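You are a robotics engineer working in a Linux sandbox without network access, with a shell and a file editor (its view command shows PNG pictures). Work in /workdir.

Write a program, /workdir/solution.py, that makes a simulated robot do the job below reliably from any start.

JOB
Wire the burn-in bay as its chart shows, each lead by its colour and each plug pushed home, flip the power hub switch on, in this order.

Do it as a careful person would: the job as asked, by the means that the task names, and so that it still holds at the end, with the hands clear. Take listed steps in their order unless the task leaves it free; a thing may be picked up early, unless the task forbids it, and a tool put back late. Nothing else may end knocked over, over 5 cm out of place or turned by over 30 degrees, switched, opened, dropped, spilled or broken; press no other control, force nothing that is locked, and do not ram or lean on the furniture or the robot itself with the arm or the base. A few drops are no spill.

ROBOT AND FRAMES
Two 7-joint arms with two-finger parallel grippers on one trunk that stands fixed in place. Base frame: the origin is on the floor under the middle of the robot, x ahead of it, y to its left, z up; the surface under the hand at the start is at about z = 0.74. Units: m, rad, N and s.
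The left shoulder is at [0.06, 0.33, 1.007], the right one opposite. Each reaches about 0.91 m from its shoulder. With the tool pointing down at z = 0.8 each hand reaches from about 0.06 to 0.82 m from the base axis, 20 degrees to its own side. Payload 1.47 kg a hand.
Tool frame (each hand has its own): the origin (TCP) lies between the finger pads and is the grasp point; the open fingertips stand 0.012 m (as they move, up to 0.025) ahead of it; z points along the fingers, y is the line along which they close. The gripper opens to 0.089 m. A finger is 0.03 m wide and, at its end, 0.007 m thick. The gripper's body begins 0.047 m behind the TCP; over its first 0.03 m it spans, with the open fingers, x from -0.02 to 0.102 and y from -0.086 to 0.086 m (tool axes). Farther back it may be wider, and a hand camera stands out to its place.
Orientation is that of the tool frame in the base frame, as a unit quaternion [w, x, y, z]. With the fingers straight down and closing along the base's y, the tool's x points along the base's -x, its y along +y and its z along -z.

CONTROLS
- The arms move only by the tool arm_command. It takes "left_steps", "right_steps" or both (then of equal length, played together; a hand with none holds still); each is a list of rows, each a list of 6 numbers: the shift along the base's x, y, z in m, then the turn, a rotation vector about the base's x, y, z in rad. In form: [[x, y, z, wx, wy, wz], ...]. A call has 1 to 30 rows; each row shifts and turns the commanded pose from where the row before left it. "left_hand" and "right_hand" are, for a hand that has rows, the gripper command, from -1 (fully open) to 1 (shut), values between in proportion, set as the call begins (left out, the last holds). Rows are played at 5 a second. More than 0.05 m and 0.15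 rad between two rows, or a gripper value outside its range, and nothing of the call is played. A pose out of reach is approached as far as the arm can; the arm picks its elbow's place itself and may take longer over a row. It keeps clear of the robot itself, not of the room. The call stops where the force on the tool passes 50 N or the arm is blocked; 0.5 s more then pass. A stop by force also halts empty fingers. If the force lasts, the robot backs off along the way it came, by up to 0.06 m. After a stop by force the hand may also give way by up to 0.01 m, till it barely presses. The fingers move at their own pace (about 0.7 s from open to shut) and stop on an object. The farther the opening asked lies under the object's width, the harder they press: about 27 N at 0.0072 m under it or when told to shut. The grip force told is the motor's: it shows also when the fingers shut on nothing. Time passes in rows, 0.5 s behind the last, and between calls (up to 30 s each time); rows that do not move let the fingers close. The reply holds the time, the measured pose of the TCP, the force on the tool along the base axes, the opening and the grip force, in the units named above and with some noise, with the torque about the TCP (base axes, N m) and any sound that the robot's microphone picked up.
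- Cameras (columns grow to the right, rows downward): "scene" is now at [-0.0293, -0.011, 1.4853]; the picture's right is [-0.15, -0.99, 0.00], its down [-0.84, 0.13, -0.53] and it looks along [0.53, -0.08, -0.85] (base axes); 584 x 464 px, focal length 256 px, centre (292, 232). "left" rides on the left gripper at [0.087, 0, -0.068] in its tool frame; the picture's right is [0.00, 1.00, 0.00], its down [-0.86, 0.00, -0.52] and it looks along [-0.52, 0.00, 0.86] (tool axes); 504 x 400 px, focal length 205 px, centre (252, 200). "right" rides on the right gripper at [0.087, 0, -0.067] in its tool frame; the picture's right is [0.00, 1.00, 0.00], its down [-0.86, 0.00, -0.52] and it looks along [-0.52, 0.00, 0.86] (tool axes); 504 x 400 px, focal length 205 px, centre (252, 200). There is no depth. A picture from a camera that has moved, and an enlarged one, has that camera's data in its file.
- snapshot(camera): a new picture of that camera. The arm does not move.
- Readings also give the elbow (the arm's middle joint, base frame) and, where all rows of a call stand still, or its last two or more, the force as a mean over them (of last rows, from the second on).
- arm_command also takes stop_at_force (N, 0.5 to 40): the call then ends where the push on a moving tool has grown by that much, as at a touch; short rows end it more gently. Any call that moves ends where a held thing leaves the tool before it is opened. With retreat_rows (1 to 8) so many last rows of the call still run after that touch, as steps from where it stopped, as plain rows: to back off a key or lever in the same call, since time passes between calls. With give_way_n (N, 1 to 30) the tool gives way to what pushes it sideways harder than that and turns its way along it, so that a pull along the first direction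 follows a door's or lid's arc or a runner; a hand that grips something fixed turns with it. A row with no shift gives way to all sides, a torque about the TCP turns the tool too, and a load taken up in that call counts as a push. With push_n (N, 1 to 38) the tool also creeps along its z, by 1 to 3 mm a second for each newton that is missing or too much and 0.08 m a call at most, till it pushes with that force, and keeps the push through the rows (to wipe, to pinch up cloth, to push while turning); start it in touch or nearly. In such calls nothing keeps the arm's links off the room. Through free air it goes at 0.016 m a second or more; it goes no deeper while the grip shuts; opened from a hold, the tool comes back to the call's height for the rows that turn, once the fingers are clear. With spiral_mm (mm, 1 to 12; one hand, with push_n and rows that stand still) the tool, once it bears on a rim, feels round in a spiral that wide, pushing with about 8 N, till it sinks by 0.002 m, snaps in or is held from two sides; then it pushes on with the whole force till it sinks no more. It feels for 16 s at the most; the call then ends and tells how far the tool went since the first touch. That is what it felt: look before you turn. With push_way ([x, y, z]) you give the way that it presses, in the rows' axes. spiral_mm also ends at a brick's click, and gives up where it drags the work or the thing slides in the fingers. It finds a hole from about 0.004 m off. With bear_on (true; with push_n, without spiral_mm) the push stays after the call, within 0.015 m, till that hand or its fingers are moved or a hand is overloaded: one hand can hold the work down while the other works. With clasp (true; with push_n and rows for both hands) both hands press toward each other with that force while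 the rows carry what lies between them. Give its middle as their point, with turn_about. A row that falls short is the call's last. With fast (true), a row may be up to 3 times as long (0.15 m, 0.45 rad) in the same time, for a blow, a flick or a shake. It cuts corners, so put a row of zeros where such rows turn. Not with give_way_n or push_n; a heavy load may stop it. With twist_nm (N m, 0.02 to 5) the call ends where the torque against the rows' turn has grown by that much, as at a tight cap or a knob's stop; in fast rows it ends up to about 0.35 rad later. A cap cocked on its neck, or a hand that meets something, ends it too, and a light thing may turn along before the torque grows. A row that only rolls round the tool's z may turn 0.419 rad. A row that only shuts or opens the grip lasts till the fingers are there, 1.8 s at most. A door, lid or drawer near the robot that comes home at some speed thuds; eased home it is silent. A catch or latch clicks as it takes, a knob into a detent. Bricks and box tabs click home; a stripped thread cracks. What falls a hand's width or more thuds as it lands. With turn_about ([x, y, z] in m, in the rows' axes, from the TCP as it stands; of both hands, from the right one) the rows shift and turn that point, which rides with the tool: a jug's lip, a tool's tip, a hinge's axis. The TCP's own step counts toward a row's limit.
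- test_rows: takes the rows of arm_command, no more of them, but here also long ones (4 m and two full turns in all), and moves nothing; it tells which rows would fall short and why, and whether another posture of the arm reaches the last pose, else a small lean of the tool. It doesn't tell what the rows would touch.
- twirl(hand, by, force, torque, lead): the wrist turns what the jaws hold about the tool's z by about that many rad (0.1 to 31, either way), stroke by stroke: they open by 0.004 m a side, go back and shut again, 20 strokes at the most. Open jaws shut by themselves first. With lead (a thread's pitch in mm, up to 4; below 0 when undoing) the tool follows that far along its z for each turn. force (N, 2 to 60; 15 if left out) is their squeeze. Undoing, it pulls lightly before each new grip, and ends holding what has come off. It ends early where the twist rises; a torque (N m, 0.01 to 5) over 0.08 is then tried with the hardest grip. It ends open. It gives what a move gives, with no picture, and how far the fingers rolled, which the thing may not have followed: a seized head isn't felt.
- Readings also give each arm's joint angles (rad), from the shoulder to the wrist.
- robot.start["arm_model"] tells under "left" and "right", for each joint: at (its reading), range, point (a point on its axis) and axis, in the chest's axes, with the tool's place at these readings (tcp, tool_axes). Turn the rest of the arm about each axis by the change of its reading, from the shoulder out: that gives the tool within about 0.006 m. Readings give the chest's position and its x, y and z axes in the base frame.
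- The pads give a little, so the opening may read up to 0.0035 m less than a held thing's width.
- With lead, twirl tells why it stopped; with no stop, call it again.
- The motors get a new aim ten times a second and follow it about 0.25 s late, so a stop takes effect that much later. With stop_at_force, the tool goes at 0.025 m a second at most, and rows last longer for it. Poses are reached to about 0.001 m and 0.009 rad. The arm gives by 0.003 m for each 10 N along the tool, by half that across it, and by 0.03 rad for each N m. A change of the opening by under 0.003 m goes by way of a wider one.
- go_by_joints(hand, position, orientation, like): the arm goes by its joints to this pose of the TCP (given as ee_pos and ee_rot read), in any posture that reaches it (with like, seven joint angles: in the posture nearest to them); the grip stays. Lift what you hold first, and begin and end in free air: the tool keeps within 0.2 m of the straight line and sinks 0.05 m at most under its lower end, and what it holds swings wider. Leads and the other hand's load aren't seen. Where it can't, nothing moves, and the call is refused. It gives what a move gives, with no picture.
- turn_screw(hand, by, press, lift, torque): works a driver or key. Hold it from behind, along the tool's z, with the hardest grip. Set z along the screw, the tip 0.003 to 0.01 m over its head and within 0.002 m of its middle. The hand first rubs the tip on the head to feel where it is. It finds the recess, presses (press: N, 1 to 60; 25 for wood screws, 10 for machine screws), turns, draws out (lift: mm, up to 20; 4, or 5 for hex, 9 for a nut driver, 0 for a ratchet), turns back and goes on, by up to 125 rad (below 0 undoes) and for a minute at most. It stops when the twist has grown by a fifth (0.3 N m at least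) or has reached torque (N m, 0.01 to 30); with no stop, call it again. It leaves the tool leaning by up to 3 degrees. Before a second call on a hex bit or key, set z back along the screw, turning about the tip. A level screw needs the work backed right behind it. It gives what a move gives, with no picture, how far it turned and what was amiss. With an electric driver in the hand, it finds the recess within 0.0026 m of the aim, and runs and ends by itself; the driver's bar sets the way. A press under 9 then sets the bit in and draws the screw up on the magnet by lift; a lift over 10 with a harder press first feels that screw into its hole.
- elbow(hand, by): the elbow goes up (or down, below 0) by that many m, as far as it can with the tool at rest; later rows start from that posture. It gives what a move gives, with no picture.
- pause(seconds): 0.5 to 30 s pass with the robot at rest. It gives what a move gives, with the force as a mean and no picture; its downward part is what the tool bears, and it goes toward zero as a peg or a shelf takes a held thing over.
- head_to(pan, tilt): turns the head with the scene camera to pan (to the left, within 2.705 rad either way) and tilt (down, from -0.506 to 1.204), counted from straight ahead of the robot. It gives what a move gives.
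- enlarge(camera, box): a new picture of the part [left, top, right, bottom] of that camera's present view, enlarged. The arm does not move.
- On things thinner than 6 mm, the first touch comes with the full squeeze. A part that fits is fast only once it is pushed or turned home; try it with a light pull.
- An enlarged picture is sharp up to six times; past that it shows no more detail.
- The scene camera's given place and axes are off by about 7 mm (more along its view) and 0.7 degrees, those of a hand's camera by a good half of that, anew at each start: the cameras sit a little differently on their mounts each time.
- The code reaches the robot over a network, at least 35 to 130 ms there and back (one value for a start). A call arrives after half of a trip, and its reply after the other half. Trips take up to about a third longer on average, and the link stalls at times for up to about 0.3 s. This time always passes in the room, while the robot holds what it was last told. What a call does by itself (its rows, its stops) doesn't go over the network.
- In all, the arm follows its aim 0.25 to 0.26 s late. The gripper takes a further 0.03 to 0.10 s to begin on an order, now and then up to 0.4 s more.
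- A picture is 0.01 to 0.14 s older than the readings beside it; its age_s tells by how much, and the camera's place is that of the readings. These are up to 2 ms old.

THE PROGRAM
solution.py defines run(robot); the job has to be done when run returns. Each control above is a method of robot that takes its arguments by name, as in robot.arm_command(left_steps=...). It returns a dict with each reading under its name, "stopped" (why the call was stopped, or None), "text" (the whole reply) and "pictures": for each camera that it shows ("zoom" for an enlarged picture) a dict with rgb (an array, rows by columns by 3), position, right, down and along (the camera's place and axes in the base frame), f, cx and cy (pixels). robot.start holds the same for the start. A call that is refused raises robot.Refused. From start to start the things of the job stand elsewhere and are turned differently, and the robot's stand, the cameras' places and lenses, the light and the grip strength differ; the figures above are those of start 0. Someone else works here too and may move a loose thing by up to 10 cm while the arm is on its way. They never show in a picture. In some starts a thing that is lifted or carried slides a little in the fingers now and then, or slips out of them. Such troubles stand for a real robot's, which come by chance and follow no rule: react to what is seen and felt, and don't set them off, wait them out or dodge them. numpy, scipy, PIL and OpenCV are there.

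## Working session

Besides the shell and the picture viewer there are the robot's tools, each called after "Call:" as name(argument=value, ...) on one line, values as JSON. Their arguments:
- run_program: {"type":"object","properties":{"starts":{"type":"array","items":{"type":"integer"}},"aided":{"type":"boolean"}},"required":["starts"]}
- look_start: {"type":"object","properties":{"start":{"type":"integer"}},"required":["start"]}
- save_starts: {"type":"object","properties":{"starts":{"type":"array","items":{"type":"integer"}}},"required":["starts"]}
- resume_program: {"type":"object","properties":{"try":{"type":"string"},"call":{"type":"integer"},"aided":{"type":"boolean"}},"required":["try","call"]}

Start 0 reads:
time: 0.0
left_ee_pos: [0.3864, 0.0641, 1.155]
left_ee_rot: [0.0, 0.0, 1.0, 0.0]
left_wrist_force: [-1.0, -1.1, 0.0]
left_torque: [0.04, 0.01, 0.02]
left_finger_gap: 0.0887
left_finger_force: 0.1
left_joint angles: [0.663, -0.152, 0.017, 1.663, 0.003, 1.628, -2.461]
left_elbow: [0.0659, 0.3239, 1.3036]
right_ee_pos: [0.4312, -0.2461, 1.0725]
right_ee_rot: [0.0, 0.0, 1.0, 0.0]
right_wrist_force: [-1.0, 0.4, 0.0]
right_torque: [0.02, 0.0, 0.02]
right_finger_gap: 0.0889
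right_finger_force: 0.0
right_joint angles: [0.49, -0.342, -0.222, 2.073, -0.075, 1.403, -2.848]
right_elbow: [0.0191, -0.3616, 1.2971]
chest position: [0.0001, -0.0001, 1.0072]
chest axes: [[1.0, -0.0002, 0.0], [0.0002, 1.0, 0.0], [0.0, 0.0, 1.0]]
head pan, tilt: [-0.15, 1.009]
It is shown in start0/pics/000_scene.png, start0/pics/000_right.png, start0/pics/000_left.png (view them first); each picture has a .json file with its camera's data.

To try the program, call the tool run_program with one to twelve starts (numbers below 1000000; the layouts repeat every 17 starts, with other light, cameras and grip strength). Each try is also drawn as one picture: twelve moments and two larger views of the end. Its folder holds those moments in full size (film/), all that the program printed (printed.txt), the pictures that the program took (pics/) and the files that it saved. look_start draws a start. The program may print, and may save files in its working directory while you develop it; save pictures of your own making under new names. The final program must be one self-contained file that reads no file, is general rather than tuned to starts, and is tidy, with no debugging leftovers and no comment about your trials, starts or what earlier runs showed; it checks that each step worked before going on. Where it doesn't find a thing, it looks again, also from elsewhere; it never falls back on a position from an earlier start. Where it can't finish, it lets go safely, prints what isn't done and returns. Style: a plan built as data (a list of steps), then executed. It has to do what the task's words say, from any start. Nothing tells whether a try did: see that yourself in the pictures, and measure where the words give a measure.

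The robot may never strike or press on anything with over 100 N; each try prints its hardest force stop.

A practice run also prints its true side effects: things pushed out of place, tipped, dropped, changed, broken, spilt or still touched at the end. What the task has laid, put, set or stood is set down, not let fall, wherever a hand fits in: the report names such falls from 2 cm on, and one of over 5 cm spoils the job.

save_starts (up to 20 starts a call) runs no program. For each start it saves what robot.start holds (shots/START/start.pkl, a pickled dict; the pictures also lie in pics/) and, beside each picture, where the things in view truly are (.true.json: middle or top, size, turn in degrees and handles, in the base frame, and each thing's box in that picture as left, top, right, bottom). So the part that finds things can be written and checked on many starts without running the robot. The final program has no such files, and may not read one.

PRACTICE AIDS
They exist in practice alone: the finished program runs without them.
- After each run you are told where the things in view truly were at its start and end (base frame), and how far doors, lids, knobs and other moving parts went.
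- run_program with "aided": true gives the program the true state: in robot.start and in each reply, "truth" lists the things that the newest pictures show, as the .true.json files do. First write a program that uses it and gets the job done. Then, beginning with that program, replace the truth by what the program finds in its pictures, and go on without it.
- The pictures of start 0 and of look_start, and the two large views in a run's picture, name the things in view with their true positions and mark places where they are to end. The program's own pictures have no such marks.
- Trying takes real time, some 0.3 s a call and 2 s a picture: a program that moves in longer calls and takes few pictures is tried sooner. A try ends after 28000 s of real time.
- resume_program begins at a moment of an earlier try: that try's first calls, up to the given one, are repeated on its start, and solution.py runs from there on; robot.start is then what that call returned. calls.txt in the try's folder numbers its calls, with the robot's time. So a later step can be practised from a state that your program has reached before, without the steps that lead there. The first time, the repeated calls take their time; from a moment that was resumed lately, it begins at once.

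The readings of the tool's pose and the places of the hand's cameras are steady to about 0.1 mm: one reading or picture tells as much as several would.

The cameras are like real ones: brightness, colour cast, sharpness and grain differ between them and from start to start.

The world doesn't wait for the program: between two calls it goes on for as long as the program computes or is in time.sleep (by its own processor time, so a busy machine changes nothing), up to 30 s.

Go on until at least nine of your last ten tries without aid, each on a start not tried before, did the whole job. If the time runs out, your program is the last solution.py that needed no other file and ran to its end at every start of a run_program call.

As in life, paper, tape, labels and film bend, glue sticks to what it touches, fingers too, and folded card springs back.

```bash
cd /workdir; ls -laR . | head -50; cat start0/pics/*.json; nproc; free -g; python3 -c "import cv2, scipy, numpy; print(cv2.__version__, scipy.__version__, numpy.__version__)"; pip list 2>/dev/null
```

```text
.:
total 16
drwxr-xr-x  4 agent agent 4096 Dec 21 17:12 .
drwxr-xr-x 22 root  root  4096 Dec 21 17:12 ..
drwxr-xr-x  2 agent agent 4096 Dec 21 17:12 pics
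drwxr-xr-x  3 agent agent 4096 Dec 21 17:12 start0

./pics:
total 8
drwxr-xr-x 2 agent agent 4096 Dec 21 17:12 .
drwxr-xr-x 4 agent agent 4096 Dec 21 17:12 ..

./start0:
total 12
drwxr-xr-x 3 agent agent 4096 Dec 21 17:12 .
drwxr-xr-x 4 agent agent 4096 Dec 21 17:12 ..
drwxr-xr-x 2 agent agent 4096 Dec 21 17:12 pics

./start0/pics:
total 976
drwxr-xr-x 2 agent agent   4096 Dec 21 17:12 .
drwxr-xr-x 3 agent agent   4096 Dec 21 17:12 ..
-rw-r--r-- 1 agent agent    191 Jan  1  1970 000_left.json
-rw-r--r-- 1 agent agent 289308 Jan  1  1970 000_left.png
-rw-r--r-- 1 agent agent    194 Jan  1  1970 000_right.json
-rw-r--r-- 1 agent agent 283183 Jan  1  1970 000_right.png
-rw-r--r-- 1 agent agent    200 Jan  1  1970 000_scene.json
-rw-r--r-- 1 agent agent 400867 Jan  1  1970 000_scene.png
{"position": [0.3, 0.0635, 1.2229], "right": [0.0007, 1.0, -0.0017], "down": [0.8566, 0.0003, 0.516], "along": [0.516, -0.0018, -0.8566], "f": 205.0, "cx": 252.0, "cy": 200.0, "age_s": 0.022}{"position": [0.3441, -0.2464, 1.1393], "right": [0.0011, 1.0, -0.0017], "down": [0.8566, -0.0, 0.5159], "along": [0.5159, -0.002, -0.8566], "f": 205.0, "cx": 252.0, "cy": 200.0, "age_s": 0.047}{"position": [-0.0293, -0.011, 1.4853], "right": [-0.1493, -0.9888, 0.0], "down": [-0.8364, 0.1263, -0.5334], "along": [0.5274, -0.0796, -0.8459], "f": 256.2, "cx": 292.0, "cy": 232.0, "age_s": 0.016}2
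               total        used        free      shared  buff/cache   available
Mem:               3           0           3           0           0           3
Swap:              0           0           0
4.12.0 1.16.1 2.3.5
```

View /workdir/start0/pics/000_scene.png

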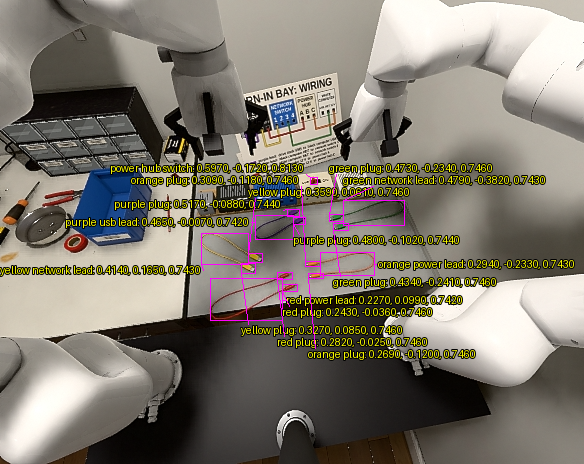

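View /workdir/start0/pics/000_right.png

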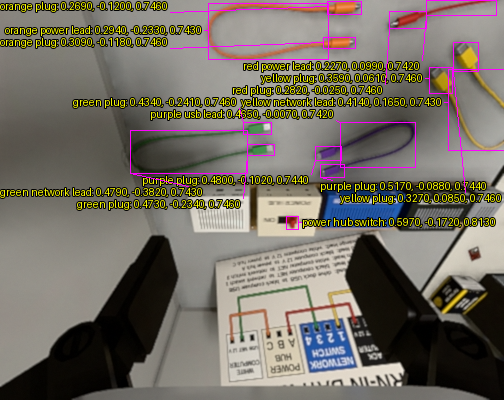

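View /workdir/start0/pics/000_left.png

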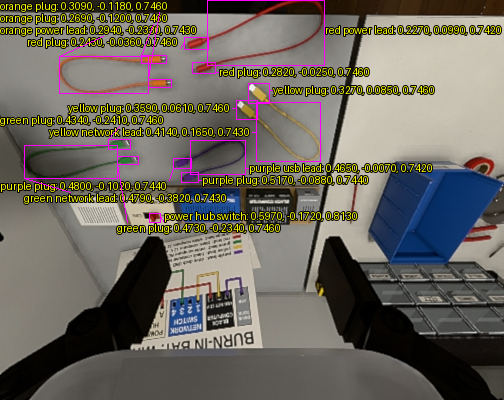

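Call:
save_starts(starts=[0,1,2,3,4,5,6,7,8,9,10,11,12,13,14,15,16])

```text
shots/0: start.pkl, pics/000_scene.true.json, pics/000_right.true.json, pics/000_left.true.json
shots/1: start.pkl, pics/000_scene.true.json, pics/000_right.true.json, pics/000_left.true.json
shots/2: start.pkl, pics/000_scene.true.json, pics/000_right.true.json, pics/000_left.true.json
shots/3: start.pkl, pics/000_scene.true.json, pics/000_right.true.json, pics/000_left.true.json
shots/4: start.pkl, pics/000_scene.true.json, pics/000_right.true.json, pics/000_left.true.json
shots/5: start.pkl, pics/000_scene.true.json, pics/000_right.true.json, pics/000_left.true.json
shots/6: start.pkl, pics/000_scene.true.json, pics/000_right.true.json, pics/000_left.true.json
shots/7: start.pkl, pics/000_scene.true.json, pics/000_right.true.json, pics/000_left.true.json
shots/8: start.pkl, pics/000_scene.true.json, pics/000_right.true.json, pics/000_left.true.json
shots/9: start.pkl, pics/000_scene.true.json, pics/000_right.true.json, pics/000_left.true.json
shots/10: start.pkl, pics/000_scene.true.json, pics/000_right.true.json, pics/000_left.true.json
shots/11: start.pkl, pics/000_scene.true.json, pics/000_right.true.json, pics/000_left.true.json
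shots/12: start.pkl, pics/000_scene.true.json, pics/000_right.true.json, pics/000_left.true.json
shots/13: start.pkl, pics/000_scene.true.json, pics/000_right.true.json, pics/000_left.true.json
shots/14: start.pkl, pics/000_scene.true.json, pics/000_right.true.json, pics/000_left.true.json
shots/15: start.pkl, pics/000_scene.true.json, pics/000_right.true.json, pics/000_left.true.json
shots/16: start.pkl, pics/000_scene.true.json, pics/000_right.true.json, pics/000_left.true.json
```

Call:
look_start(start=1)

```text
time: 0.0
left_ee_pos: [0.37, 0.1278, 1.0841]
left_ee_rot: [0.0, 0.0, 1.0, 0.0]
left_wrist_force: [-0.1, -0.1, 0.6]
left_torque: [-0.01, 0.03, 0.04]
left_finger_gap: 0.0889
left_finger_force: 0.1
left_joint angles: [0.864, -0.377, -0.23, 2.068, -0.086, 1.442, -2.482]
left_elbow: [0.0287, 0.3823, 1.2996]
right_ee_pos: [0.4472, -0.3346, 1.1306]
right_ee_rot: [0.0, 0.0, 1.0, 0.0]
right_wrist_force: [-0.4, -0.2, 0.4]
right_torque: [-0.02, 0.02, -0.01]
right_finger_gap: 0.0888
right_finger_force: 0.1
right_joint angles: [-1.005, -0.431, 0.749, 1.854, 0.29, 1.611, 2.852]
right_elbow: [0.044, -0.2372, 1.2885]
chest position: [-0.0, -0.0001, 1.0071]
chest axes: [[1.0, -0.0002, 0.0], [0.0002, 1.0, 0.0], [0.0, 0.0, 1.0]]
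head pan, tilt: [-0.173, 0.934]
pictures: runs/002_start1/pics/000_scene.png, runs/002_start1/pics/000_right.png, runs/002_start1/pics/000_left.png
```

```bash
cd /workdir; cat shots/0/pics/000_scene.true.json | python3 -m json.tool --compact; ls shots/0/pics; python3 -c "
import pickle
d=pickle.load(open('shots/0/start.pkl','rb'))
for k,v in d.items():
    if k=='pictures':
        for c,p in v.items(): print(c,{a:(b if a!='rgb' else b.shape) for a,b in p.items()})
    else: print(k,v)
"
```

```text
{"time_s":0.0,"things":[{"name":"purple usb lead","centre":[0.465,-0.007,0.742],"corners":[[0.51,-0.068,0.744],[0.458,0.052,0.742],[0.429,0.041,0.742],[0.472,-0.082,0.744]],"top_z":0.744,"box":[255,215,293,239]},{"name":"purple plug","centre":[0.48,-0.102,0.744],"size":[0.016,0.009,0.047],"yaw":-159.0,"tilt":90,"foot_top_z":[0.74,0.749],"box":[293,217,305,224]},{"name":"purple plug","centre":[0.517,-0.088,0.744],"size":[0.016,0.009,0.047],"yaw":-159.0,"tilt":90,"foot_top_z":[0.74,0.749],"box":[287,209,299,216]},{"name":"yellow network lead","centre":[0.414,0.165,0.743],"corners":[[0.474,0.211,0.742],[0.444,0.235,0.742],[0.342,0.104,0.746],[0.373,0.079,0.746]],"top_z":0.746,"box":[201,233,248,264]},{"name":"yellow plug","centre":[0.327,0.085,0.746],"size":[0.015,0.012,0.051],"yaw":142.0,"tilt":90,"foot_top_z":[0.74,0.752],"box":[241,263,255,273]},{"name":"yellow plug","centre":[0.359,0.061,0.746],"size":[0.015,0.012,0.051],"yaw":142.0,"tilt":90,"foot_top_z":[0.74,0.752],"box":[248,253,262,262]},{"name":"green network lead","centre":[0.479,-0.382,0.743],"corners":[[0.514,-0.481,0.742],[0.477,-0.257,0.746],[0.438,-0.264,0.746],[0.48,-0.487,0.742]],"top_z":0.746,"box":[343,200,404,225]},{"name":"green plug","centre":[0.434,-0.241,0.746],"size":[0.015,0.012,0.051],"yaw":10.0,"tilt":90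,"foot_top_z":[0.74,0.752],"box":[333,223,348,230]},{"name":"green plug","centre":[0.473,-0.234,0.746],"size":[0.015,0.012,0.051],"yaw":10.0,"tilt":90,"foot_top_z":[0.74,0.752],"box":[329,214,343,221]},{"name":"red power lead","centre":[0.227,0.099,0.742],"corners":[[0.276,-0.004,0.746],[0.219,0.195,0.742],[0.186,0.186,0.741],[0.238,-0.015,0.746]],"top_z":0.746,"box":[210,278,282,320]},{"name":"red plug","centre":[0.243,-0.036,0.746],"size":[0.012,0.012,0.048],"yaw":-165.0,"tilt":90,"foot_top_z":[0.74,0.752],"box":[282,284,297,291]},{"name":"red plug","centre":[0.282,-0.025,0.746],"size":[0.012,0.012,0.048],"yaw":-165.0,"tilt":90,"foot_top_z":[0.74,0.752],"box":[277,272,292,279]},{"name":"orange power lead","centre":[0.294,-0.233,0.743],"corners":[[0.317,-0.305,0.742],[0.31,-0.139,0.746],[0.27,-0.141,0.746],[0.279,-0.307,0.742]],"top_z":0.746,"box":[320,252,374,275]},{"name":"orange plug","centre":[0.269,-0.12,0.746],"size":[0.012,0.012,0.048],"yaw":3.0,"tilt":90,"foot_top_z":[0.74,0.752],"box":[308,273,323,278]},{"name":"orange plug","centre":[0.309,-0.118,0.746],"size":[0.012,0.012,0.048],"yaw":3.0,"tilt":90,"foot_top_z":[0.74,0.752],"box":[305,261,320,266]},{"name":"power hub switch","centre":[0.597,-0.172,0.813],"handles":[[0.597,-0.172,0.817]],"moves":"slides","axis":[0.0,-1.0,0.0],"now":0.0,"shut_open":[0.0,0.016],"box":[310,177,317,184]}]}
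000_left.json
000_left.png
000_left.true.json
000_right.json
000_right.png
000_right.true.json
000_scene.json
000_scene.png
000_scene.true.json
stopped None
text time: 0.0
left_ee_pos: [0.3864, 0.0641, 1.155]
left_ee_rot: [0.0, 0.0, 1.0, 0.0]
left_wrist_force: [-1.0, -1.1, 0.0]
left_torque: [0.04, 0.01, 0.02]
left_finger_gap: 0.0887
left_finger_force: 0.1
left_joint angles: [0.663, -0.152, 0.017, 1.663, 0.003, 1.628, -2.461]
left_elbow: [0.0659, 0.3239, 1.3036]
right_ee_pos: [0.4312, -0.2461, 1.0725]
right_ee_rot: [0.0, 0.0, 1.0, 0.0]
right_wrist_force: [-1.0, 0.4, 0.0]
right_torque: [0.02, 0.0, 0.02]
right_finger_gap: 0.0889
right_finger_force: 0.0
right_joint angles: [0.49, -0.342, -0.222, 2.073, -0.075, 1.403, -2.848]
right_elbow: [0.0191, -0.3616, 1.2971]
chest position: [0.0001, -0.0001, 1.0072]
chest axes: [[1.0, -0.0002, 0.0], [0.0002, 1.0, 0.0], [0.0, 0.0, 1.0]]
head pan, tilt: [-0.15, 1.009]
time 0.0
left_ee_pos [0.3864, 0.0641, 1.155]
left_ee_rot [0.0, 0.0, 1.0, 0.0]
left_wrist_force [-1.0, -1.1, 0.0]
left_torque [0.04, 0.01, 0.02]
left_finger_gap 0.0887
left_finger_force 0.1
left_joint angles [0.663, -0.152, 0.017, 1.663, 0.003, 1.628, -2.461]
left_elbow [0.0659, 0.3239, 1.3036]
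right_ee_pos [0.4312, -0.2461, 1.0725]
right_ee_rot [0.0, 0.0, 1.0, 0.0]
right_wrist_force [-1.0, 0.4, 0.0]
right_torque [0.02, 0.0, 0.02]
right_finger_gap 0.0889
right_finger_force 0.0
right_joint angles [0.49, -0.342, -0.222, 2.073, -0.075, 1.403, -2.848]
right_elbow [0.0191, -0.3616, 1.2971]
chest position [0.0001, -0.0001, 1.0072]
chest axes [[1.0, -0.0002, 0.0], [0.0002, 1.0, 0.0], [0.0, 0.0, 1.0]]
head pan, tilt [-0.15, 1.009]
scene {'position': array([-0.0293, -0.011 ,  1.4853]), 'right': array([-0.1493, -0.9888,  0.    ]), 'down': array([-0.8364,  0.1263, -0.5334]), 'along': array([ 0.5274, -0.0796, -0.8459]), 'f': 256.2, 'cx': 292.0, 'cy': 232.0, 'age_s': 0.016, 'rgb': (464, 584, 3)}
right {'position': array([ 0.3441, -0.2464,  1.1393]), 'right': array([ 0.0011,  1.    , -0.0017]), 'down': array([ 0.8566, -0.    ,  0.5159]), 'along': array([ 0.5159, -0.002 , -0.8566]), 'f': 205.0, 'cx': 252.0, 'cy': 200.0, 'age_s': 0.047, 'rgb': (400, 504, 3)}
left {'position': array([0.3   , 0.0635, 1.2229]), 'right': array([ 7.0e-04,  1.0e+00, -1.7e-03]), 'down': array([8.566e-01, 3.000e-04, 5.160e-01]), 'along': array([ 0.516 , -0.0018, -0.8566]), 'f': 205.0, 'cx': 252.0, 'cy': 200.0, 'age_s': 0.022, 'rgb': (400, 504, 3)}
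arm_model {'left': {'at': [0.66357, -0.15149, 0.01815, 1.66417, 0.00262, 1.62892, -2.46022], 'range': [[-3.05433, 3.05433], [-2.02458, 2.05949], [-3.05433, 3.05433], [-0.05236, 3.15905], [-3.05433, 3.05433], [-1.65806, 3.10669], [-3.05433, 3.05433]], 'point': [[0.06, 0.33, 0.0], [0.06, 0.33, 0.0], [0.0252, 0.3572, 0.2896], [0.0655, 0.3245, 0.2976], [0.3274, 0.1117, 0.3948], [0.3274, 0.1117, 0.3948], [0.3864, 0.0639, 0.2978]], 'axis': [[0.0, 0.0, -1.0], [0.6159, 0.7878, 0.0], [0.1188, -0.0929, -0.9886], [0.63, 0.7766, 0.0027], [-0.7752, 0.629, -0.0581], [0.6301, 0.7765, 0.0], [0.0, 0.0, 1.0]], 'slides': [False, False, False, False, False, False, False], 'tcp': [0.3864, 0.0639, 0.148], 'tool_axes': [[-1.0, 0.0002, 0.0], [0.0002, 1.0, 0.0], [0.0, 0.0, -1.0]]}, 'right': {'at': [0.49044, -0.34191, -0.22235, 2.07293, -0.07505, 1.40324, -2.8482], 'range': [[-3.05433, 3.05433], [-2.02458, 2.05949], [-3.05433, 3.05433], [-0.05236, 3.15905], [-3.05433, 3.05433], [-1.65806, 3.10669], [-3.05433, 3.05433]], 'point': [[0.06, -0.33, 0.0], [0.06, -0.33, 0.0], [-0.0267, -0.3763, 0.276], [0.0214, -0.3638, 0.2932], [0.3587, -0.268, 0.3123], [0.3587, -0.268, 0.3123], [0.4314, -0.2461, 0.2153]], 'axis': [[0.0, 0.0, 1.0], [-0.471, 0.8821, 0.0], [-0.2957, -0.1579, 0.9421], [-0.2761, 0.9583, 0.0739], [0.9439, 0.2849, -0.1669], [-0.2889, 0.9574, 0.0001], [-0.0001, 0.0, -1.0]], 'slides': [False, False, False, False, False, False, False], 'tcp': [0.4314, -0.2461, 0.0655], 'tool_axes': [[-1.0, 0.0003, 0.0001], [0.0003, 1.0, 0.0], [-0.0001, 0.0, -1.0]]}}
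```

View /workdir/runs/002_start1/pics/000_scene.png

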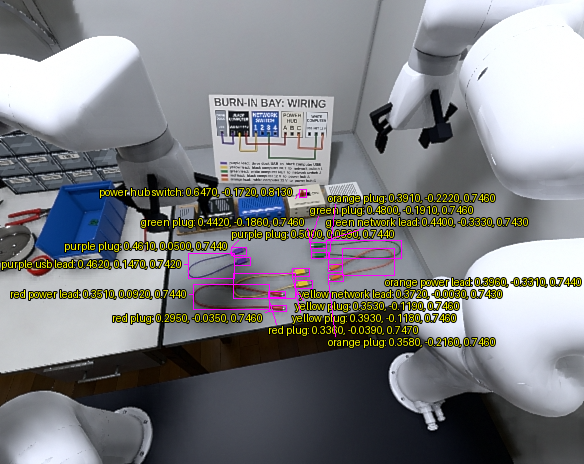

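```bash
cd /workdir; mkdir -p dev; cat > dev/mont.py <<'E'
import pickle,cv2,numpy as np
ims=[]
for s in range(17):
    d=pickle.load(open(f'shots/{s}/start.pkl','rb'))
    im=d['pictures']['scene']['rgb'][60:360,130:480].copy()
    im=cv2.resize(im,None,fx=1.6,fy=1.6,interpolation=cv2.INTER_CUBIC)
    cv2.putText(im,str(s),(5,25),0,0.9,(255,0,0),2)
    ims.append(im)
ims.append(ims[0]*0)
for k in range(3):
    m=np.vstack([np.hstack(ims[k*6+r*3:k*6+r*3+3]) for r in range(2)])
    cv2.imwrite(f'dev/m{k}.png',m[...,::-1])
E
python3 dev/mont.py; python3 - <<'E'
import json
for s in range(17):
    t=json.load(open(f'/workdir/shots/{s}/pics/000_scene.true.json'))['things']
    print(s,' | '.join(f"{x['name'].replace(' plug','')} {x['centre'][0]:.2f},{x['centre'][1]:.2f},{x['centre'][2]:.3f} {x.get('yaw','')}" for x in t if 'lead' not in x['name']), [x['name'] for x in t if 'lead' in x['name']])
E
```

```text
0 purple 0.48,-0.10,0.744 -159.0 | purple 0.52,-0.09,0.744 -159.0 | yellow 0.33,0.09,0.746 142.0 | yellow 0.36,0.06,0.746 142.0 | green 0.43,-0.24,0.746 10.0 | green 0.47,-0.23,0.746 10.0 | red 0.24,-0.04,0.746 -165.0 | red 0.28,-0.03,0.746 -165.0 | orange 0.27,-0.12,0.746 3.0 | orange 0.31,-0.12,0.746 3.0 | power hub switch 0.60,-0.17,0.813  ['purple usb lead', 'yellow network lead', 'green network lead', 'red power lead', 'orange power lead']
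1 purple 0.46,0.05,0.744 -168.0 | purple 0.50,0.06,0.744 -168.0 | yellow 0.35,-0.12,0.746 -179.0 | yellow 0.39,-0.12,0.746 -179.0 | green 0.44,-0.19,0.746 -6.0 | green 0.48,-0.19,0.746 -8.0 | red 0.29,-0.04,0.746 165.0 | red 0.34,-0.04,0.747 162.0 | orange 0.36,-0.22,0.746 10.0 | orange 0.39,-0.22,0.746 15.0 | power hub switch 0.65,-0.17,0.813  ['purple usb lead', 'yellow network lead', 'green network lead', 'red power lead', 'orange power lead']
2 purple 0.45,-0.07,0.744 175.0 | purple 0.49,-0.07,0.744 175.0 | yellow 0.35,-0.06,0.746 -163.0 | yellow 0.39,-0.05,0.746 -163.0 | green 0.44,-0.23,0.746 -21.0 | green 0.47,-0.24,0.746 -21.0 | red 0.26,-0.02,0.746 173.0 | red 0.29,-0.02,0.746 173.0 | orange 0.26,-0.20,0.746 13.0 | orange 0.30,-0.19,0.746 13.0 | power hub switch 0.60,-0.22,0.813  ['purple usb lead', 'yellow network lead', 'green network lead', 'red power lead', 'orange power lead']
3 purple 0.46,-0.07,0.744 -170.0 | purple 0.50,-0.07,0.744 -170.0 | yellow 0.36,-0.03,0.746 -160.0 | yellow 0.43,-0.01,0.746 -151.0 | green 0.44,-0.26,0.746 -2.0 | green 0.48,-0.26,0.746 -2.0 | red 0.24,-0.02,0.746 145.0 | red 0.28,-0.05,0.746 148.0 | orange 0.30,-0.20,0.746 -25.0 | orange 0.34,-0.21,0.746 -25.0 | power hub switch 0.60,-0.17,0.813  ['purple usb lead', 'yellow network lead', 'green network lead', 'red power lead', 'orange power lead']
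4 purple 0.47,0.07,0.744 153.0 | purple 0.51,0.05,0.744 153.0 | yellow 0.35,-0.01,0.746 167.0 | yellow 0.39,-0.02,0.746 167.0 | green 0.42,-0.10,0.746 11.0 | green 0.46,-0.09,0.746 12.0 | red 0.24,-0.06,0.746 -170.0 | red 0.28,-0.06,0.746 -170.0 | orange 0.40,-0.21,0.746 -8.0 | orange 0.44,-0.22,0.746 -8.0 | power hub switch 0.60,-0.17,0.813  ['purple usb lead', 'yellow network lead', 'green network lead', 'red power lead', 'orange power lead']
5 purple 0.51,-0.15,0.744 170.0 | purple 0.55,-0.15,0.744 170.0 | yellow 0.36,-0.04,0.746 154.0 | yellow 0.40,-0.05,0.746 154.0 | green 0.51,-0.22,0.746 -23.0 | green 0.54,-0.23,0.746 -23.0 | red 0.30,-0.11,0.746 180.0 | red 0.34,-0.11,0.746 180.0 | orange 0.30,-0.23,0.746 24.0 | orange 0.34,-0.21,0.746 24.0 | power hub switch 0.65,-0.22,0.813  ['purple usb lead', 'yellow network lead', 'green network lead', 'red power lead', 'orange power lead']
6 purple 0.45,-0.07,0.744 178.0 | purple 0.49,-0.07,0.744 178.0 | yellow 0.34,-0.05,0.746 -177.0 | yellow 0.38,-0.04,0.746 178.0 | green 0.44,-0.24,0.746 4.0 | green 0.48,-0.24,0.746 4.0 | red 0.26,0.04,0.746 143.0 | red 0.29,0.01,0.746 147.0 | orange 0.30,-0.13,0.746 2.0 | orange 0.34,-0.13,0.746 2.0 | power hub switch 0.60,-0.22,0.813  ['purple usb lead', 'yellow network lead', 'green network lead', 'red power lead', 'orange power lead']
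7 purple 0.49,-0.08,0.744 168.0 | purple 0.53,-0.09,0.744 168.0 | yellow 0.41,-0.05,0.746 175.0 | yellow 0.45,-0.05,0.746 175.0 | green 0.49,-0.18,0.746 -35.0 | green 0.53,-0.21,0.746 -35.0 | red 0.25,-0.03,0.746 165.0 | red 0.29,-0.04,0.746 165.0 | orange 0.30,-0.19,0.746 -27.0 | orange 0.33,-0.20,0.746 -27.0 | power hub switch 0.60,-0.17,0.813  ['purple usb lead', 'yellow network lead', 'green network lead', 'red power lead', 'orange power lead']
8 purple 0.52,0.05,0.744 153.0 | purple 0.56,0.03,0.744 153.0 | yellow 0.55,-0.05,0.746 178.0 | yellow 0.59,-0.06,0.746 178.0 | green 0.57,-0.17,0.746 23.0 | green 0.61,-0.15,0.746 23.0 | red 0.34,-0.02,0.746 177.0 | red 0.39,-0.02,0.746 177.0 | orange 0.36,-0.12,0.746 20.0 | orange 0.40,-0.11,0.746 20.0 | power hub switch 0.70,-0.17,0.813  ['purple usb lead', 'yellow network lead', 'green network lead', 'red power lead', 'orange power lead']
9 purple 0.54,0.02,0.744 -160.0 | purple 0.58,0.04,0.744 -160.0 | yellow 0.38,-0.12,0.746 -175.0 | yellow 0.42,-0.11,0.746 -175.0 | green 0.57,-0.07,0.746 -13.0 | green 0.61,-0.07,0.746 -13.0 | red 0.33,-0.00,0.746 -179.0 | red 0.37,-0.00,0.746 -179.0 | orange 0.35,-0.22,0.746 21.0 | orange 0.39,-0.20,0.746 21.0 | power hub switch 0.70,-0.22,0.813  ['purple usb lead', 'yellow network lead', 'green network lead', 'red power lead', 'orange power lead']
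10 purple 0.48,-0.00,0.744 -180.0 | purple 0.52,-0.00,0.744 180.0 | yellow 0.34,0.07,0.746 -148.0 | yellow 0.38,0.10,0.746 -151.0 | green 0.41,-0.11,0.746 -18.0 | green 0.45,-0.12,0.746 -18.0 | red 0.24,0.08,0.746 148.0 | red 0.28,0.05,0.746 150.0 | orange 0.29,-0.23,0.746 -12.0 | orange 0.33,-0.24,0.746 -12.0 | power hub switch 0.60,-0.17,0.813  ['purple usb lead', 'yellow network lead', 'green network lead', 'red power lead', 'orange power lead']
11 purple 0.46,-0.04,0.744 -162.0 | purple 0.50,-0.02,0.744 -163.0 | yellow 0.38,0.04,0.746 172.0 | yellow 0.42,0.04,0.746 172.0 | green 0.48,-0.23,0.746 9.0 | green 0.52,-0.22,0.746 9.0 | red 0.30,0.00,0.746 -166.0 | red 0.34,0.01,0.746 -167.0 | orange 0.33,-0.12,0.746 -14.0 | orange 0.37,-0.14,0.746 -14.0 | power hub switch 0.65,-0.17,0.813  ['purple usb lead', 'yellow network lead', 'green network lead', 'red power lead', 'orange power lead']
12 purple 0.47,0.03,0.745 150.0 | purple 0.50,0.01,0.744 150.0 | yellow 0.45,-0.06,0.746 177.0 | yellow 0.49,-0.07,0.746 177.0 | green 0.54,-0.23,0.746 19.0 | green 0.58,-0.22,0.746 19.0 | red 0.29,0.03,0.746 -163.0 | red 0.33,0.04,0.746 -163.0 | orange 0.30,-0.09,0.746 35.0 | orange 0.33,-0.06,0.746 35.0 | power hub switch 0.65,-0.17,0.813  ['purple usb lead', 'yellow network lead', 'green network lead', 'red power lead', 'orange power lead']
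13 purple 0.53,0.03,0.744 -153.0 | purple 0.56,0.05,0.744 -153.0 | yellow 0.55,-0.04,0.746 153.0 | yellow 0.59,-0.06,0.746 153.0 | green 0.53,-0.14,0.746 -20.0 | green 0.57,-0.16,0.746 -20.0 | red 0.33,0.03,0.746 -157.0 | red 0.37,0.05,0.746 -157.0 | orange 0.34,-0.05,0.746 -15.0 | orange 0.38,-0.06,0.746 -15.0 | power hub switch 0.70,-0.17,0.813  ['purple usb lead', 'yellow network lead', 'green network lead', 'red power lead', 'orange power lead']
14 purple 0.49,-0.00,0.744 -177.0 | purple 0.53,0.00,0.744 -177.0 | yellow 0.41,-0.04,0.746 -169.0 | yellow 0.45,-0.03,0.746 -169.0 | green 0.36,-0.18,0.746 -20.0 | green 0.40,-0.19,0.746 -20.0 | red 0.23,0.02,0.746 179.0 | red 0.27,0.02,0.746 179.0 | orange 0.28,-0.27,0.746 14.0 | orange 0.32,-0.26,0.746 14.0 | power hub switch 0.60,-0.17,0.813  ['purple usb lead', 'yellow network lead', 'green network lead', 'red power lead', 'orange power lead']
15 purple 0.47,0.10,0.744 146.0 | purple 0.51,0.08,0.744 146.0 | yellow 0.39,-0.01,0.746 147.0 | yellow 0.42,-0.03,0.746 147.0 | green 0.49,-0.24,0.746 33.0 | green 0.52,-0.22,0.746 33.0 | red 0.25,0.06,0.746 178.0 | red 0.29,0.06,0.746 178.0 | orange 0.26,-0.08,0.746 10.0 | orange 0.30,-0.08,0.746 10.0 | power hub switch 0.60,-0.17,0.813  ['purple usb lead', 'yellow network lead', 'green network lead', 'red power lead', 'orange power lead']
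16 purple 0.54,0.02,0.744 150.0 | purple 0.58,-0.00,0.744 150.0 | yellow 0.37,-0.10,0.746 -176.0 | yellow 0.41,-0.09,0.746 -176.0 | green 0.46,-0.11,0.746 -31.0 | green 0.50,-0.13,0.746 -31.0 | red 0.29,-0.05,0.746 -162.0 | red 0.33,-0.03,0.746 -162.0 | orange 0.30,-0.19,0.746 5.0 | orange 0.34,-0.18,0.746 2.0 | power hub switch 0.65,-0.22,0.813  ['purple usb lead', 'yellow network lead', 'green network lead', 'red power lead', 'orange power lead']
```

View /workdir/dev/m0.png

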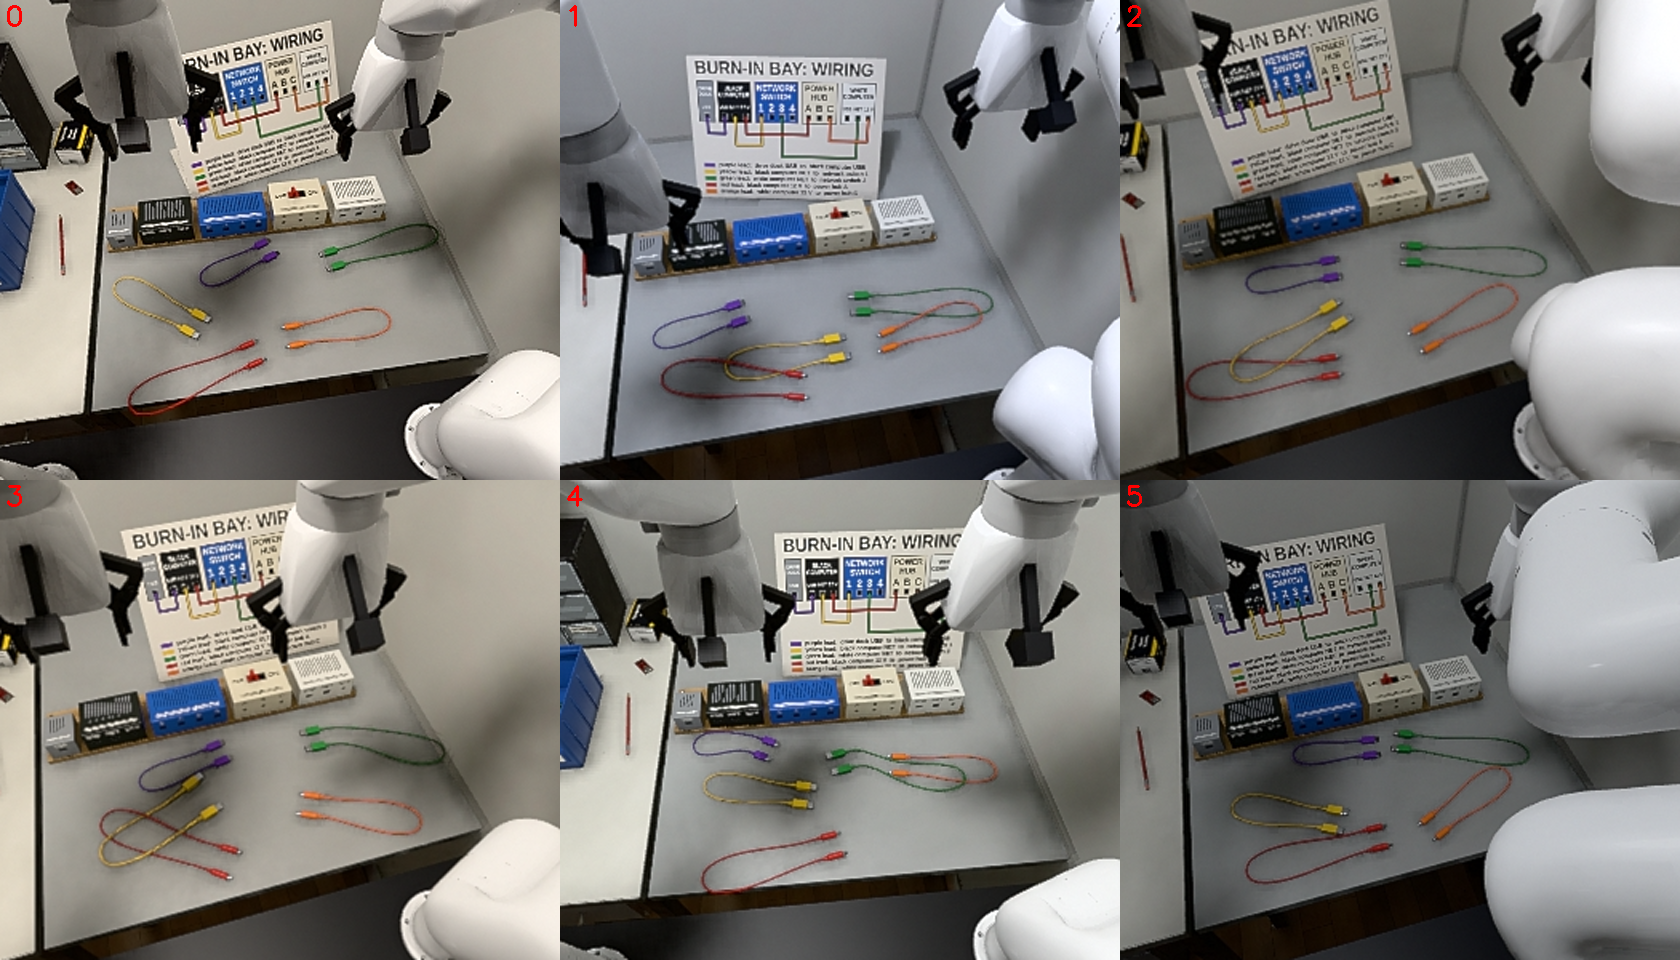

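View /workdir/dev/m1.png

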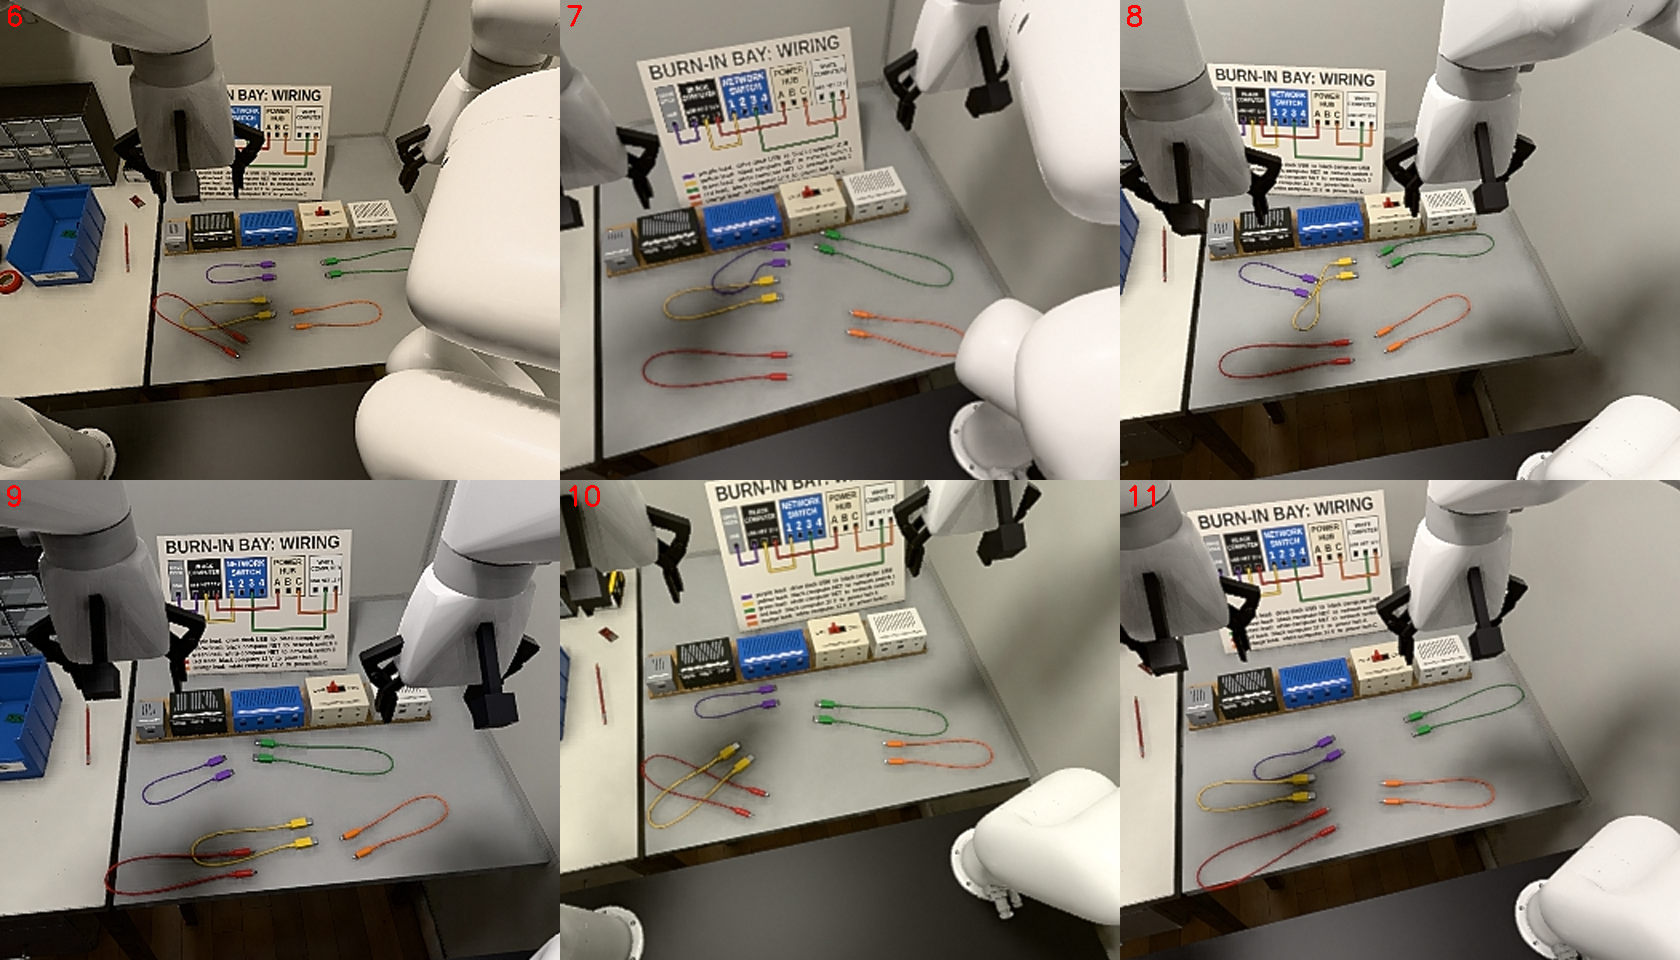

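View /workdir/dev/m2.png

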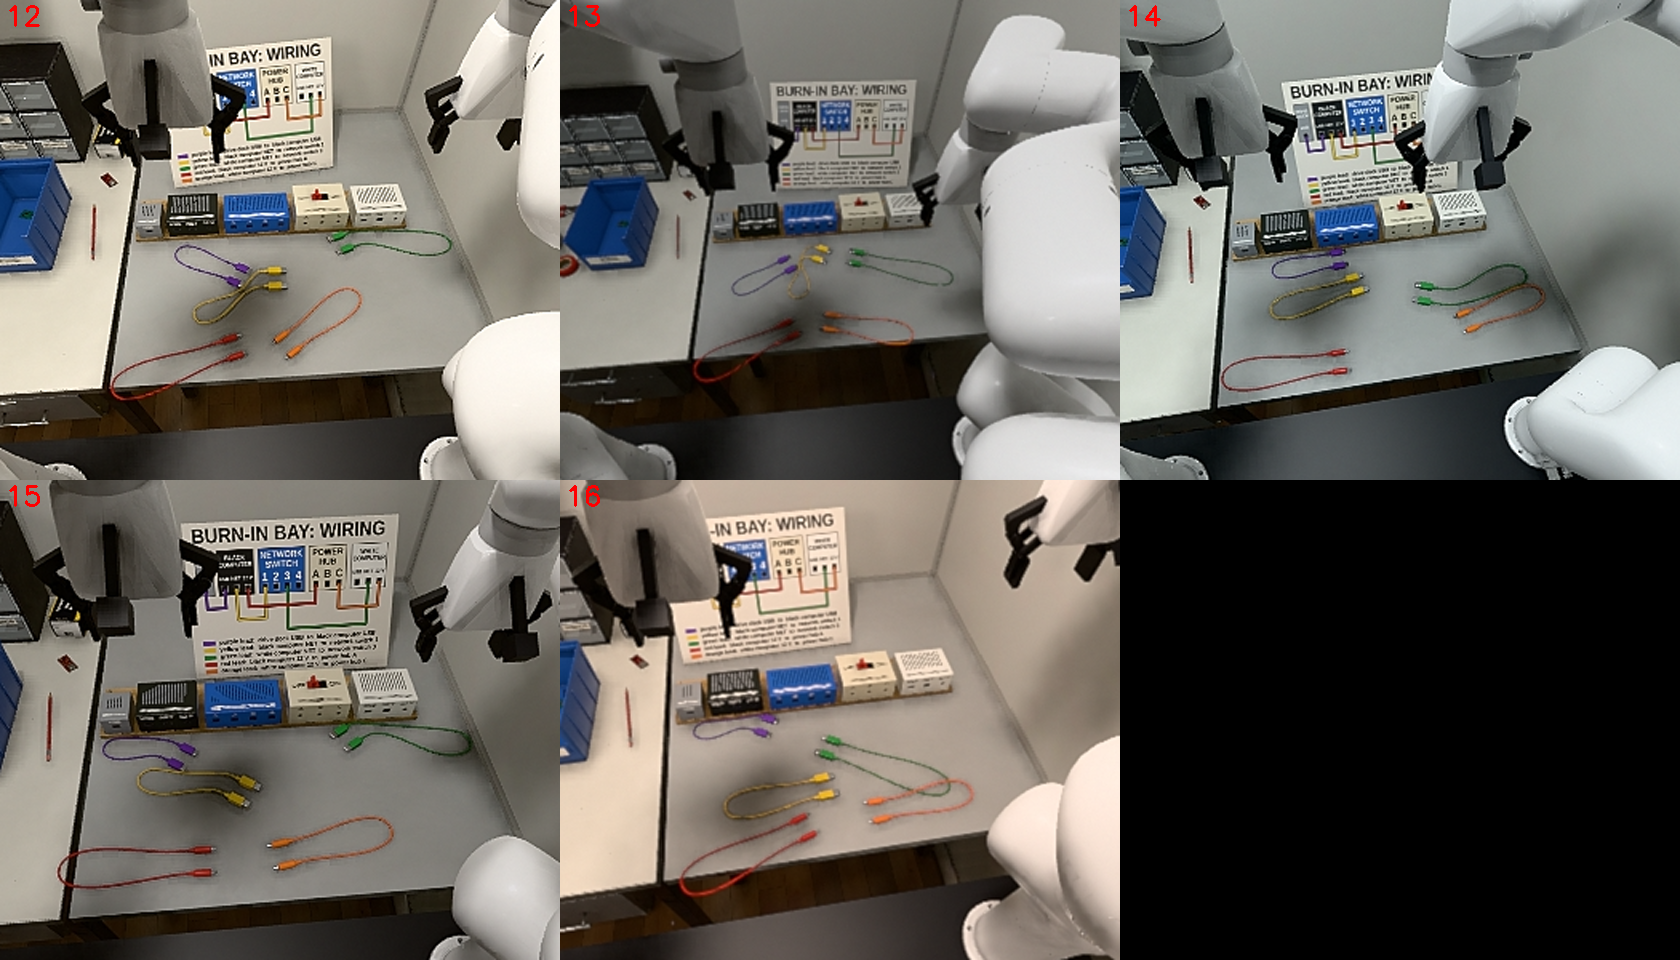

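```bash
cd /workdir; cat > solution.py <<'E'
import numpy as np, pickle
from scipy.spatial.transform import Rotation as Rot
def rotm(q): return Rot.from_quat([q[1],q[2],q[3],q[0]]).as_matrix()
DOWN=np.array([[-1,0,0],[0,1,0],[0,0,-1.]])
def run(robot):
    st={'r':robot.start}
    def go(hand,p,R,**kw):
        r=st['r']
        p0=np.array(r[hand+'_ee_pos']);R0=rotm(r[hand+'_ee_rot'])
        d=np.array(p)-p0; w=Rot.from_matrix(R@R0.T).as_rotvec()
        n=int(max(np.linalg.norm(d)/0.04,np.linalg.norm(w)/0.12))+1
        r=robot.arm_command(**{hand+'_steps':[list(np.r_[d,w]/n)]*n},**kw)
        st['r']=r
        print(r['text'], list(r['pictures']))
        return r
    go('left',[0.35,0.3,1.1],DOWN)
    go('right',[0.35,-0.3,1.1],DOWN)
    r=robot.snapshot(camera='scene'); print(r['text'])
    r=robot.enlarge(camera='scene',box=[220,60,360,180]); print(r['text'], {k:v for k,v in r['pictures']['zoom'].items() if k!='rgb'}, r['pictures']['zoom']['rgb'].shape)
    r=robot.enlarge(camera='scene',box=[190,160,290,230])
    r=robot.enlarge(camera='scene',box=[280,150,380,220])
    go('right',[0.47,-0.2,0.80],DOWN)
    r=robot.snapshot(camera='right')
    r=robot.enlarge(camera='right',box=[126,150,378,350]); print(r['text'], {k:v for k,v in r['pictures']['zoom'].items() if k!='rgb'}, r['pictures']['zoom']['rgb'].shape)
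    go('right',[0.47,-0.08,0.80],DOWN)
    r=robot.snapshot(camera='right')
    r=robot.enlarge(camera='right',box=[126,150,378,350])
    go('right',[0.47,0.06,0.80],DOWN)
    r=robot.snapshot(camera='right')
    r=robot.enlarge(camera='right',box=[126,150,378,350])
    print(r.get('truth'))
E
```

```text
(no output)
```

Call:
run_program(starts=[0], aided=true)

```text
start 0: the program ran to its end; ended at 9 s after 15 calls; force stops 0; side effects: none; picture: runs/003_start0/film.png
truly, at the start (base frame, m): purple usb lead middle [0.465, -0.007, 0.742]; purple plug middle [0.48, -0.102, 0.744], turned -159.0 degrees; purple plug middle [0.517, -0.088, 0.744], turned -159.0 degrees; yellow network lead middle [0.414, 0.165, 0.743]; yellow plug middle [0.327, 0.085, 0.746], turned 142.0 degrees; yellow plug middle [0.359, 0.061, 0.746], turned 142.0 degrees; green network lead middle [0.479, -0.382, 0.743]; green plug middle [0.434, -0.241, 0.746], turned 10.0 degrees; green plug middle [0.473, -0.234, 0.746], turned 10.0 degrees; red power lead middle [0.227, 0.099, 0.742]; red plug middle [0.243, -0.036, 0.746], turned -165.0 degrees; red plug middle [0.282, -0.025, 0.746], turned -165.0 degrees; orange power lead middle [0.294, -0.233, 0.743]; orange plug middle [0.269, -0.12, 0.746], turned 3.0 degrees; orange plug middle [0.309, -0.118, 0.746], turned 3.0 degrees; power hub switch middle [0.597, -0.172, 0.813], slid to 0.0 (shut 0.0, open 0.016)
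truly, at the end (base frame, m): purple usb lead middle [0.465, -0.007, 0.742]; purple plug middle [0.48, -0.102, 0.744], turned -159.0 degrees; purple plug middle [0.517, -0.088, 0.744], turned -159.0 degrees; yellow network lead middle [0.414, 0.165, 0.743]; yellow plug middle [0.327, 0.085, 0.746], turned 142.0 degrees; yellow plug middle [0.359, 0.061, 0.746], turned 142.0 degrees; green network lead middle [0.479, -0.382, 0.743]; green plug middle [0.434, -0.241, 0.746], turned 10.0 degrees; green plug middle [0.473, -0.234, 0.746], turned 10.0 degrees; red power lead middle [0.227, 0.099, 0.742]; red plug middle [0.243, -0.036, 0.746], turned -165.0 degrees; red plug middle [0.282, -0.025, 0.746], turned -165.0 degrees; orange power lead middle [0.294, -0.233, 0.743]; orange plug middle [0.269, -0.12, 0.746], turned 3.0 degrees; orange plug middle [0.309, -0.118, 0.746], turned 3.0 degrees; power hub switch middle [0.597, -0.172, 0.813], slid to 0.0 (shut 0.0, open 0.016)
truly, parts that move: power hub switch slides from 0 (shut) to 16 (open) mm: 0 at the start, 0 to 0 on the way, 0 at the end
.742], 'corners': [[0.51, -0.068, 0.744], [0.458, 0.052, 0.742], [0.429, 0.041, 0.742], [0.472, -0.082, 0.744]], 'top_z': 0.744}, {'name': 'purple plug', 'centre': [0.48, -0.102, 0.744], 'size': [0.016, 0.009, 0.047], 'yaw': -159.0, 'tilt': 90, 'foot_top_z': [0.74, 0.749]}, {'name': 'purple plug', 'centre': [0.517, -0.088, 0.744], 'size': [0.016, 0.009, 0.047], 'yaw': -159.0, 'tilt': 90, 'foot_top_z': [0.74, 0.749]}, {'name': 'yellow network lead', 'centre': [0.414, 0.165, 0.743], 'corners': [[0.474, 0.211, 0.742], [0.444, 0.235, 0.742], [0.342, 0.104, 0.746], [0.373, 0.079, 0.746]], 'top_z': 0.746}, {'name': 'yellow plug', 'centre': [0.327, 0.085, 0.746], 'size': [0.015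, 0.012, 0.051], 'yaw': 142.0, 'tilt': 90, 'foot_top_z': [0.74, 0.752]}, {'name': 'yellow plug', 'centre': [0.359, 0.061, 0.746], 'size': [0.015, 0.012, 0.051], 'yaw': 142.0, 'tilt': 90, 'foot_top_z': [0.74, 0.752]}, {'name': 'green network lead', 'centre': [0.479, -0.382, 0.743], 'corners': [[0.514, -0.481, 0.742], [0.477, -0.257, 0.746], [0.438, -0.264, 0.746], [0.48, -0.487, 0.742]], 'top_z': 0.746}, {'name': 'green plug', 'centre': [0.434, -0.241, 0.746], 'size': [0.015, 0.012, 0.051], 'yaw': 10.0, 'tilt': 90, 'foot_top_z': [0.74, 0.752]}, {'name': 'green plug', 'centre': [0.473, -0.234, 0.746], 'size': [0.015, 0.012, 0.051], 'yaw': 10.0, 'tilt': 90, 'foot_top_z': [0.74, 0.752]}, {'name': 'red power lead', 'centre': [0.227, 0.099, 0.742], 'corners': [[0.276, -0.004, 0.746], [0.219, 0.195, 0.742], [0.186, 0.186, 0.741], [0.238, -0.015, 0.746]], 'top_z': 0.746}, {'name': 'red plug', 'centre': [0.243, -0.036, 0.746], 'size': [0.012, 0.012, 0.048], 'yaw': -165.0, 'tilt': 90, 'foot_top_z': [0.74, 0.752]}, {'name': 'red plug', 'centre': [0.282, -0.025, 0.746], 'size': [0.012, 0.012, 0.048], 'yaw': -165.0, 'tilt': 90, 'foot_top_z': [0.74, 0.752]}, {'name': 'orange power lead', 'centre': [0.294, -0.233, 0.743], 'corners': [[0.317, -0.305, 0.742], [0.31, -0.139, 0.746], [0.27, -0.141, 0.746], [0.279, -0.307, 0.742]], 'top_z': 0.746}, {'name': 'orange plug', 'centre': [0.269, -0.12, 0.746], 'size': [0.012, 0.012, 0.048], 'yaw': 3.0, 'tilt': 90, 'foot_top_z': [0.74, 0.752]}, {'name': 'orange plug', 'centre': [0.309, -0.118, 0.746], 'size': [0.012, 0.012, 0.048], 'yaw': 3.0, 'tilt': 90, 'foot_top_z': [0.74, 0.752]}, {'name': 'power hub switch', 'centre': [0.597, -0.172, 0.813], 'handles': [[0.597, -0.172, 0.817]], 'moves': 'slides', 'axis': [0.0, -1.0, 0.0], 'now': 0.0, 'shut_open':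 [0.0, 0.016]}]
```

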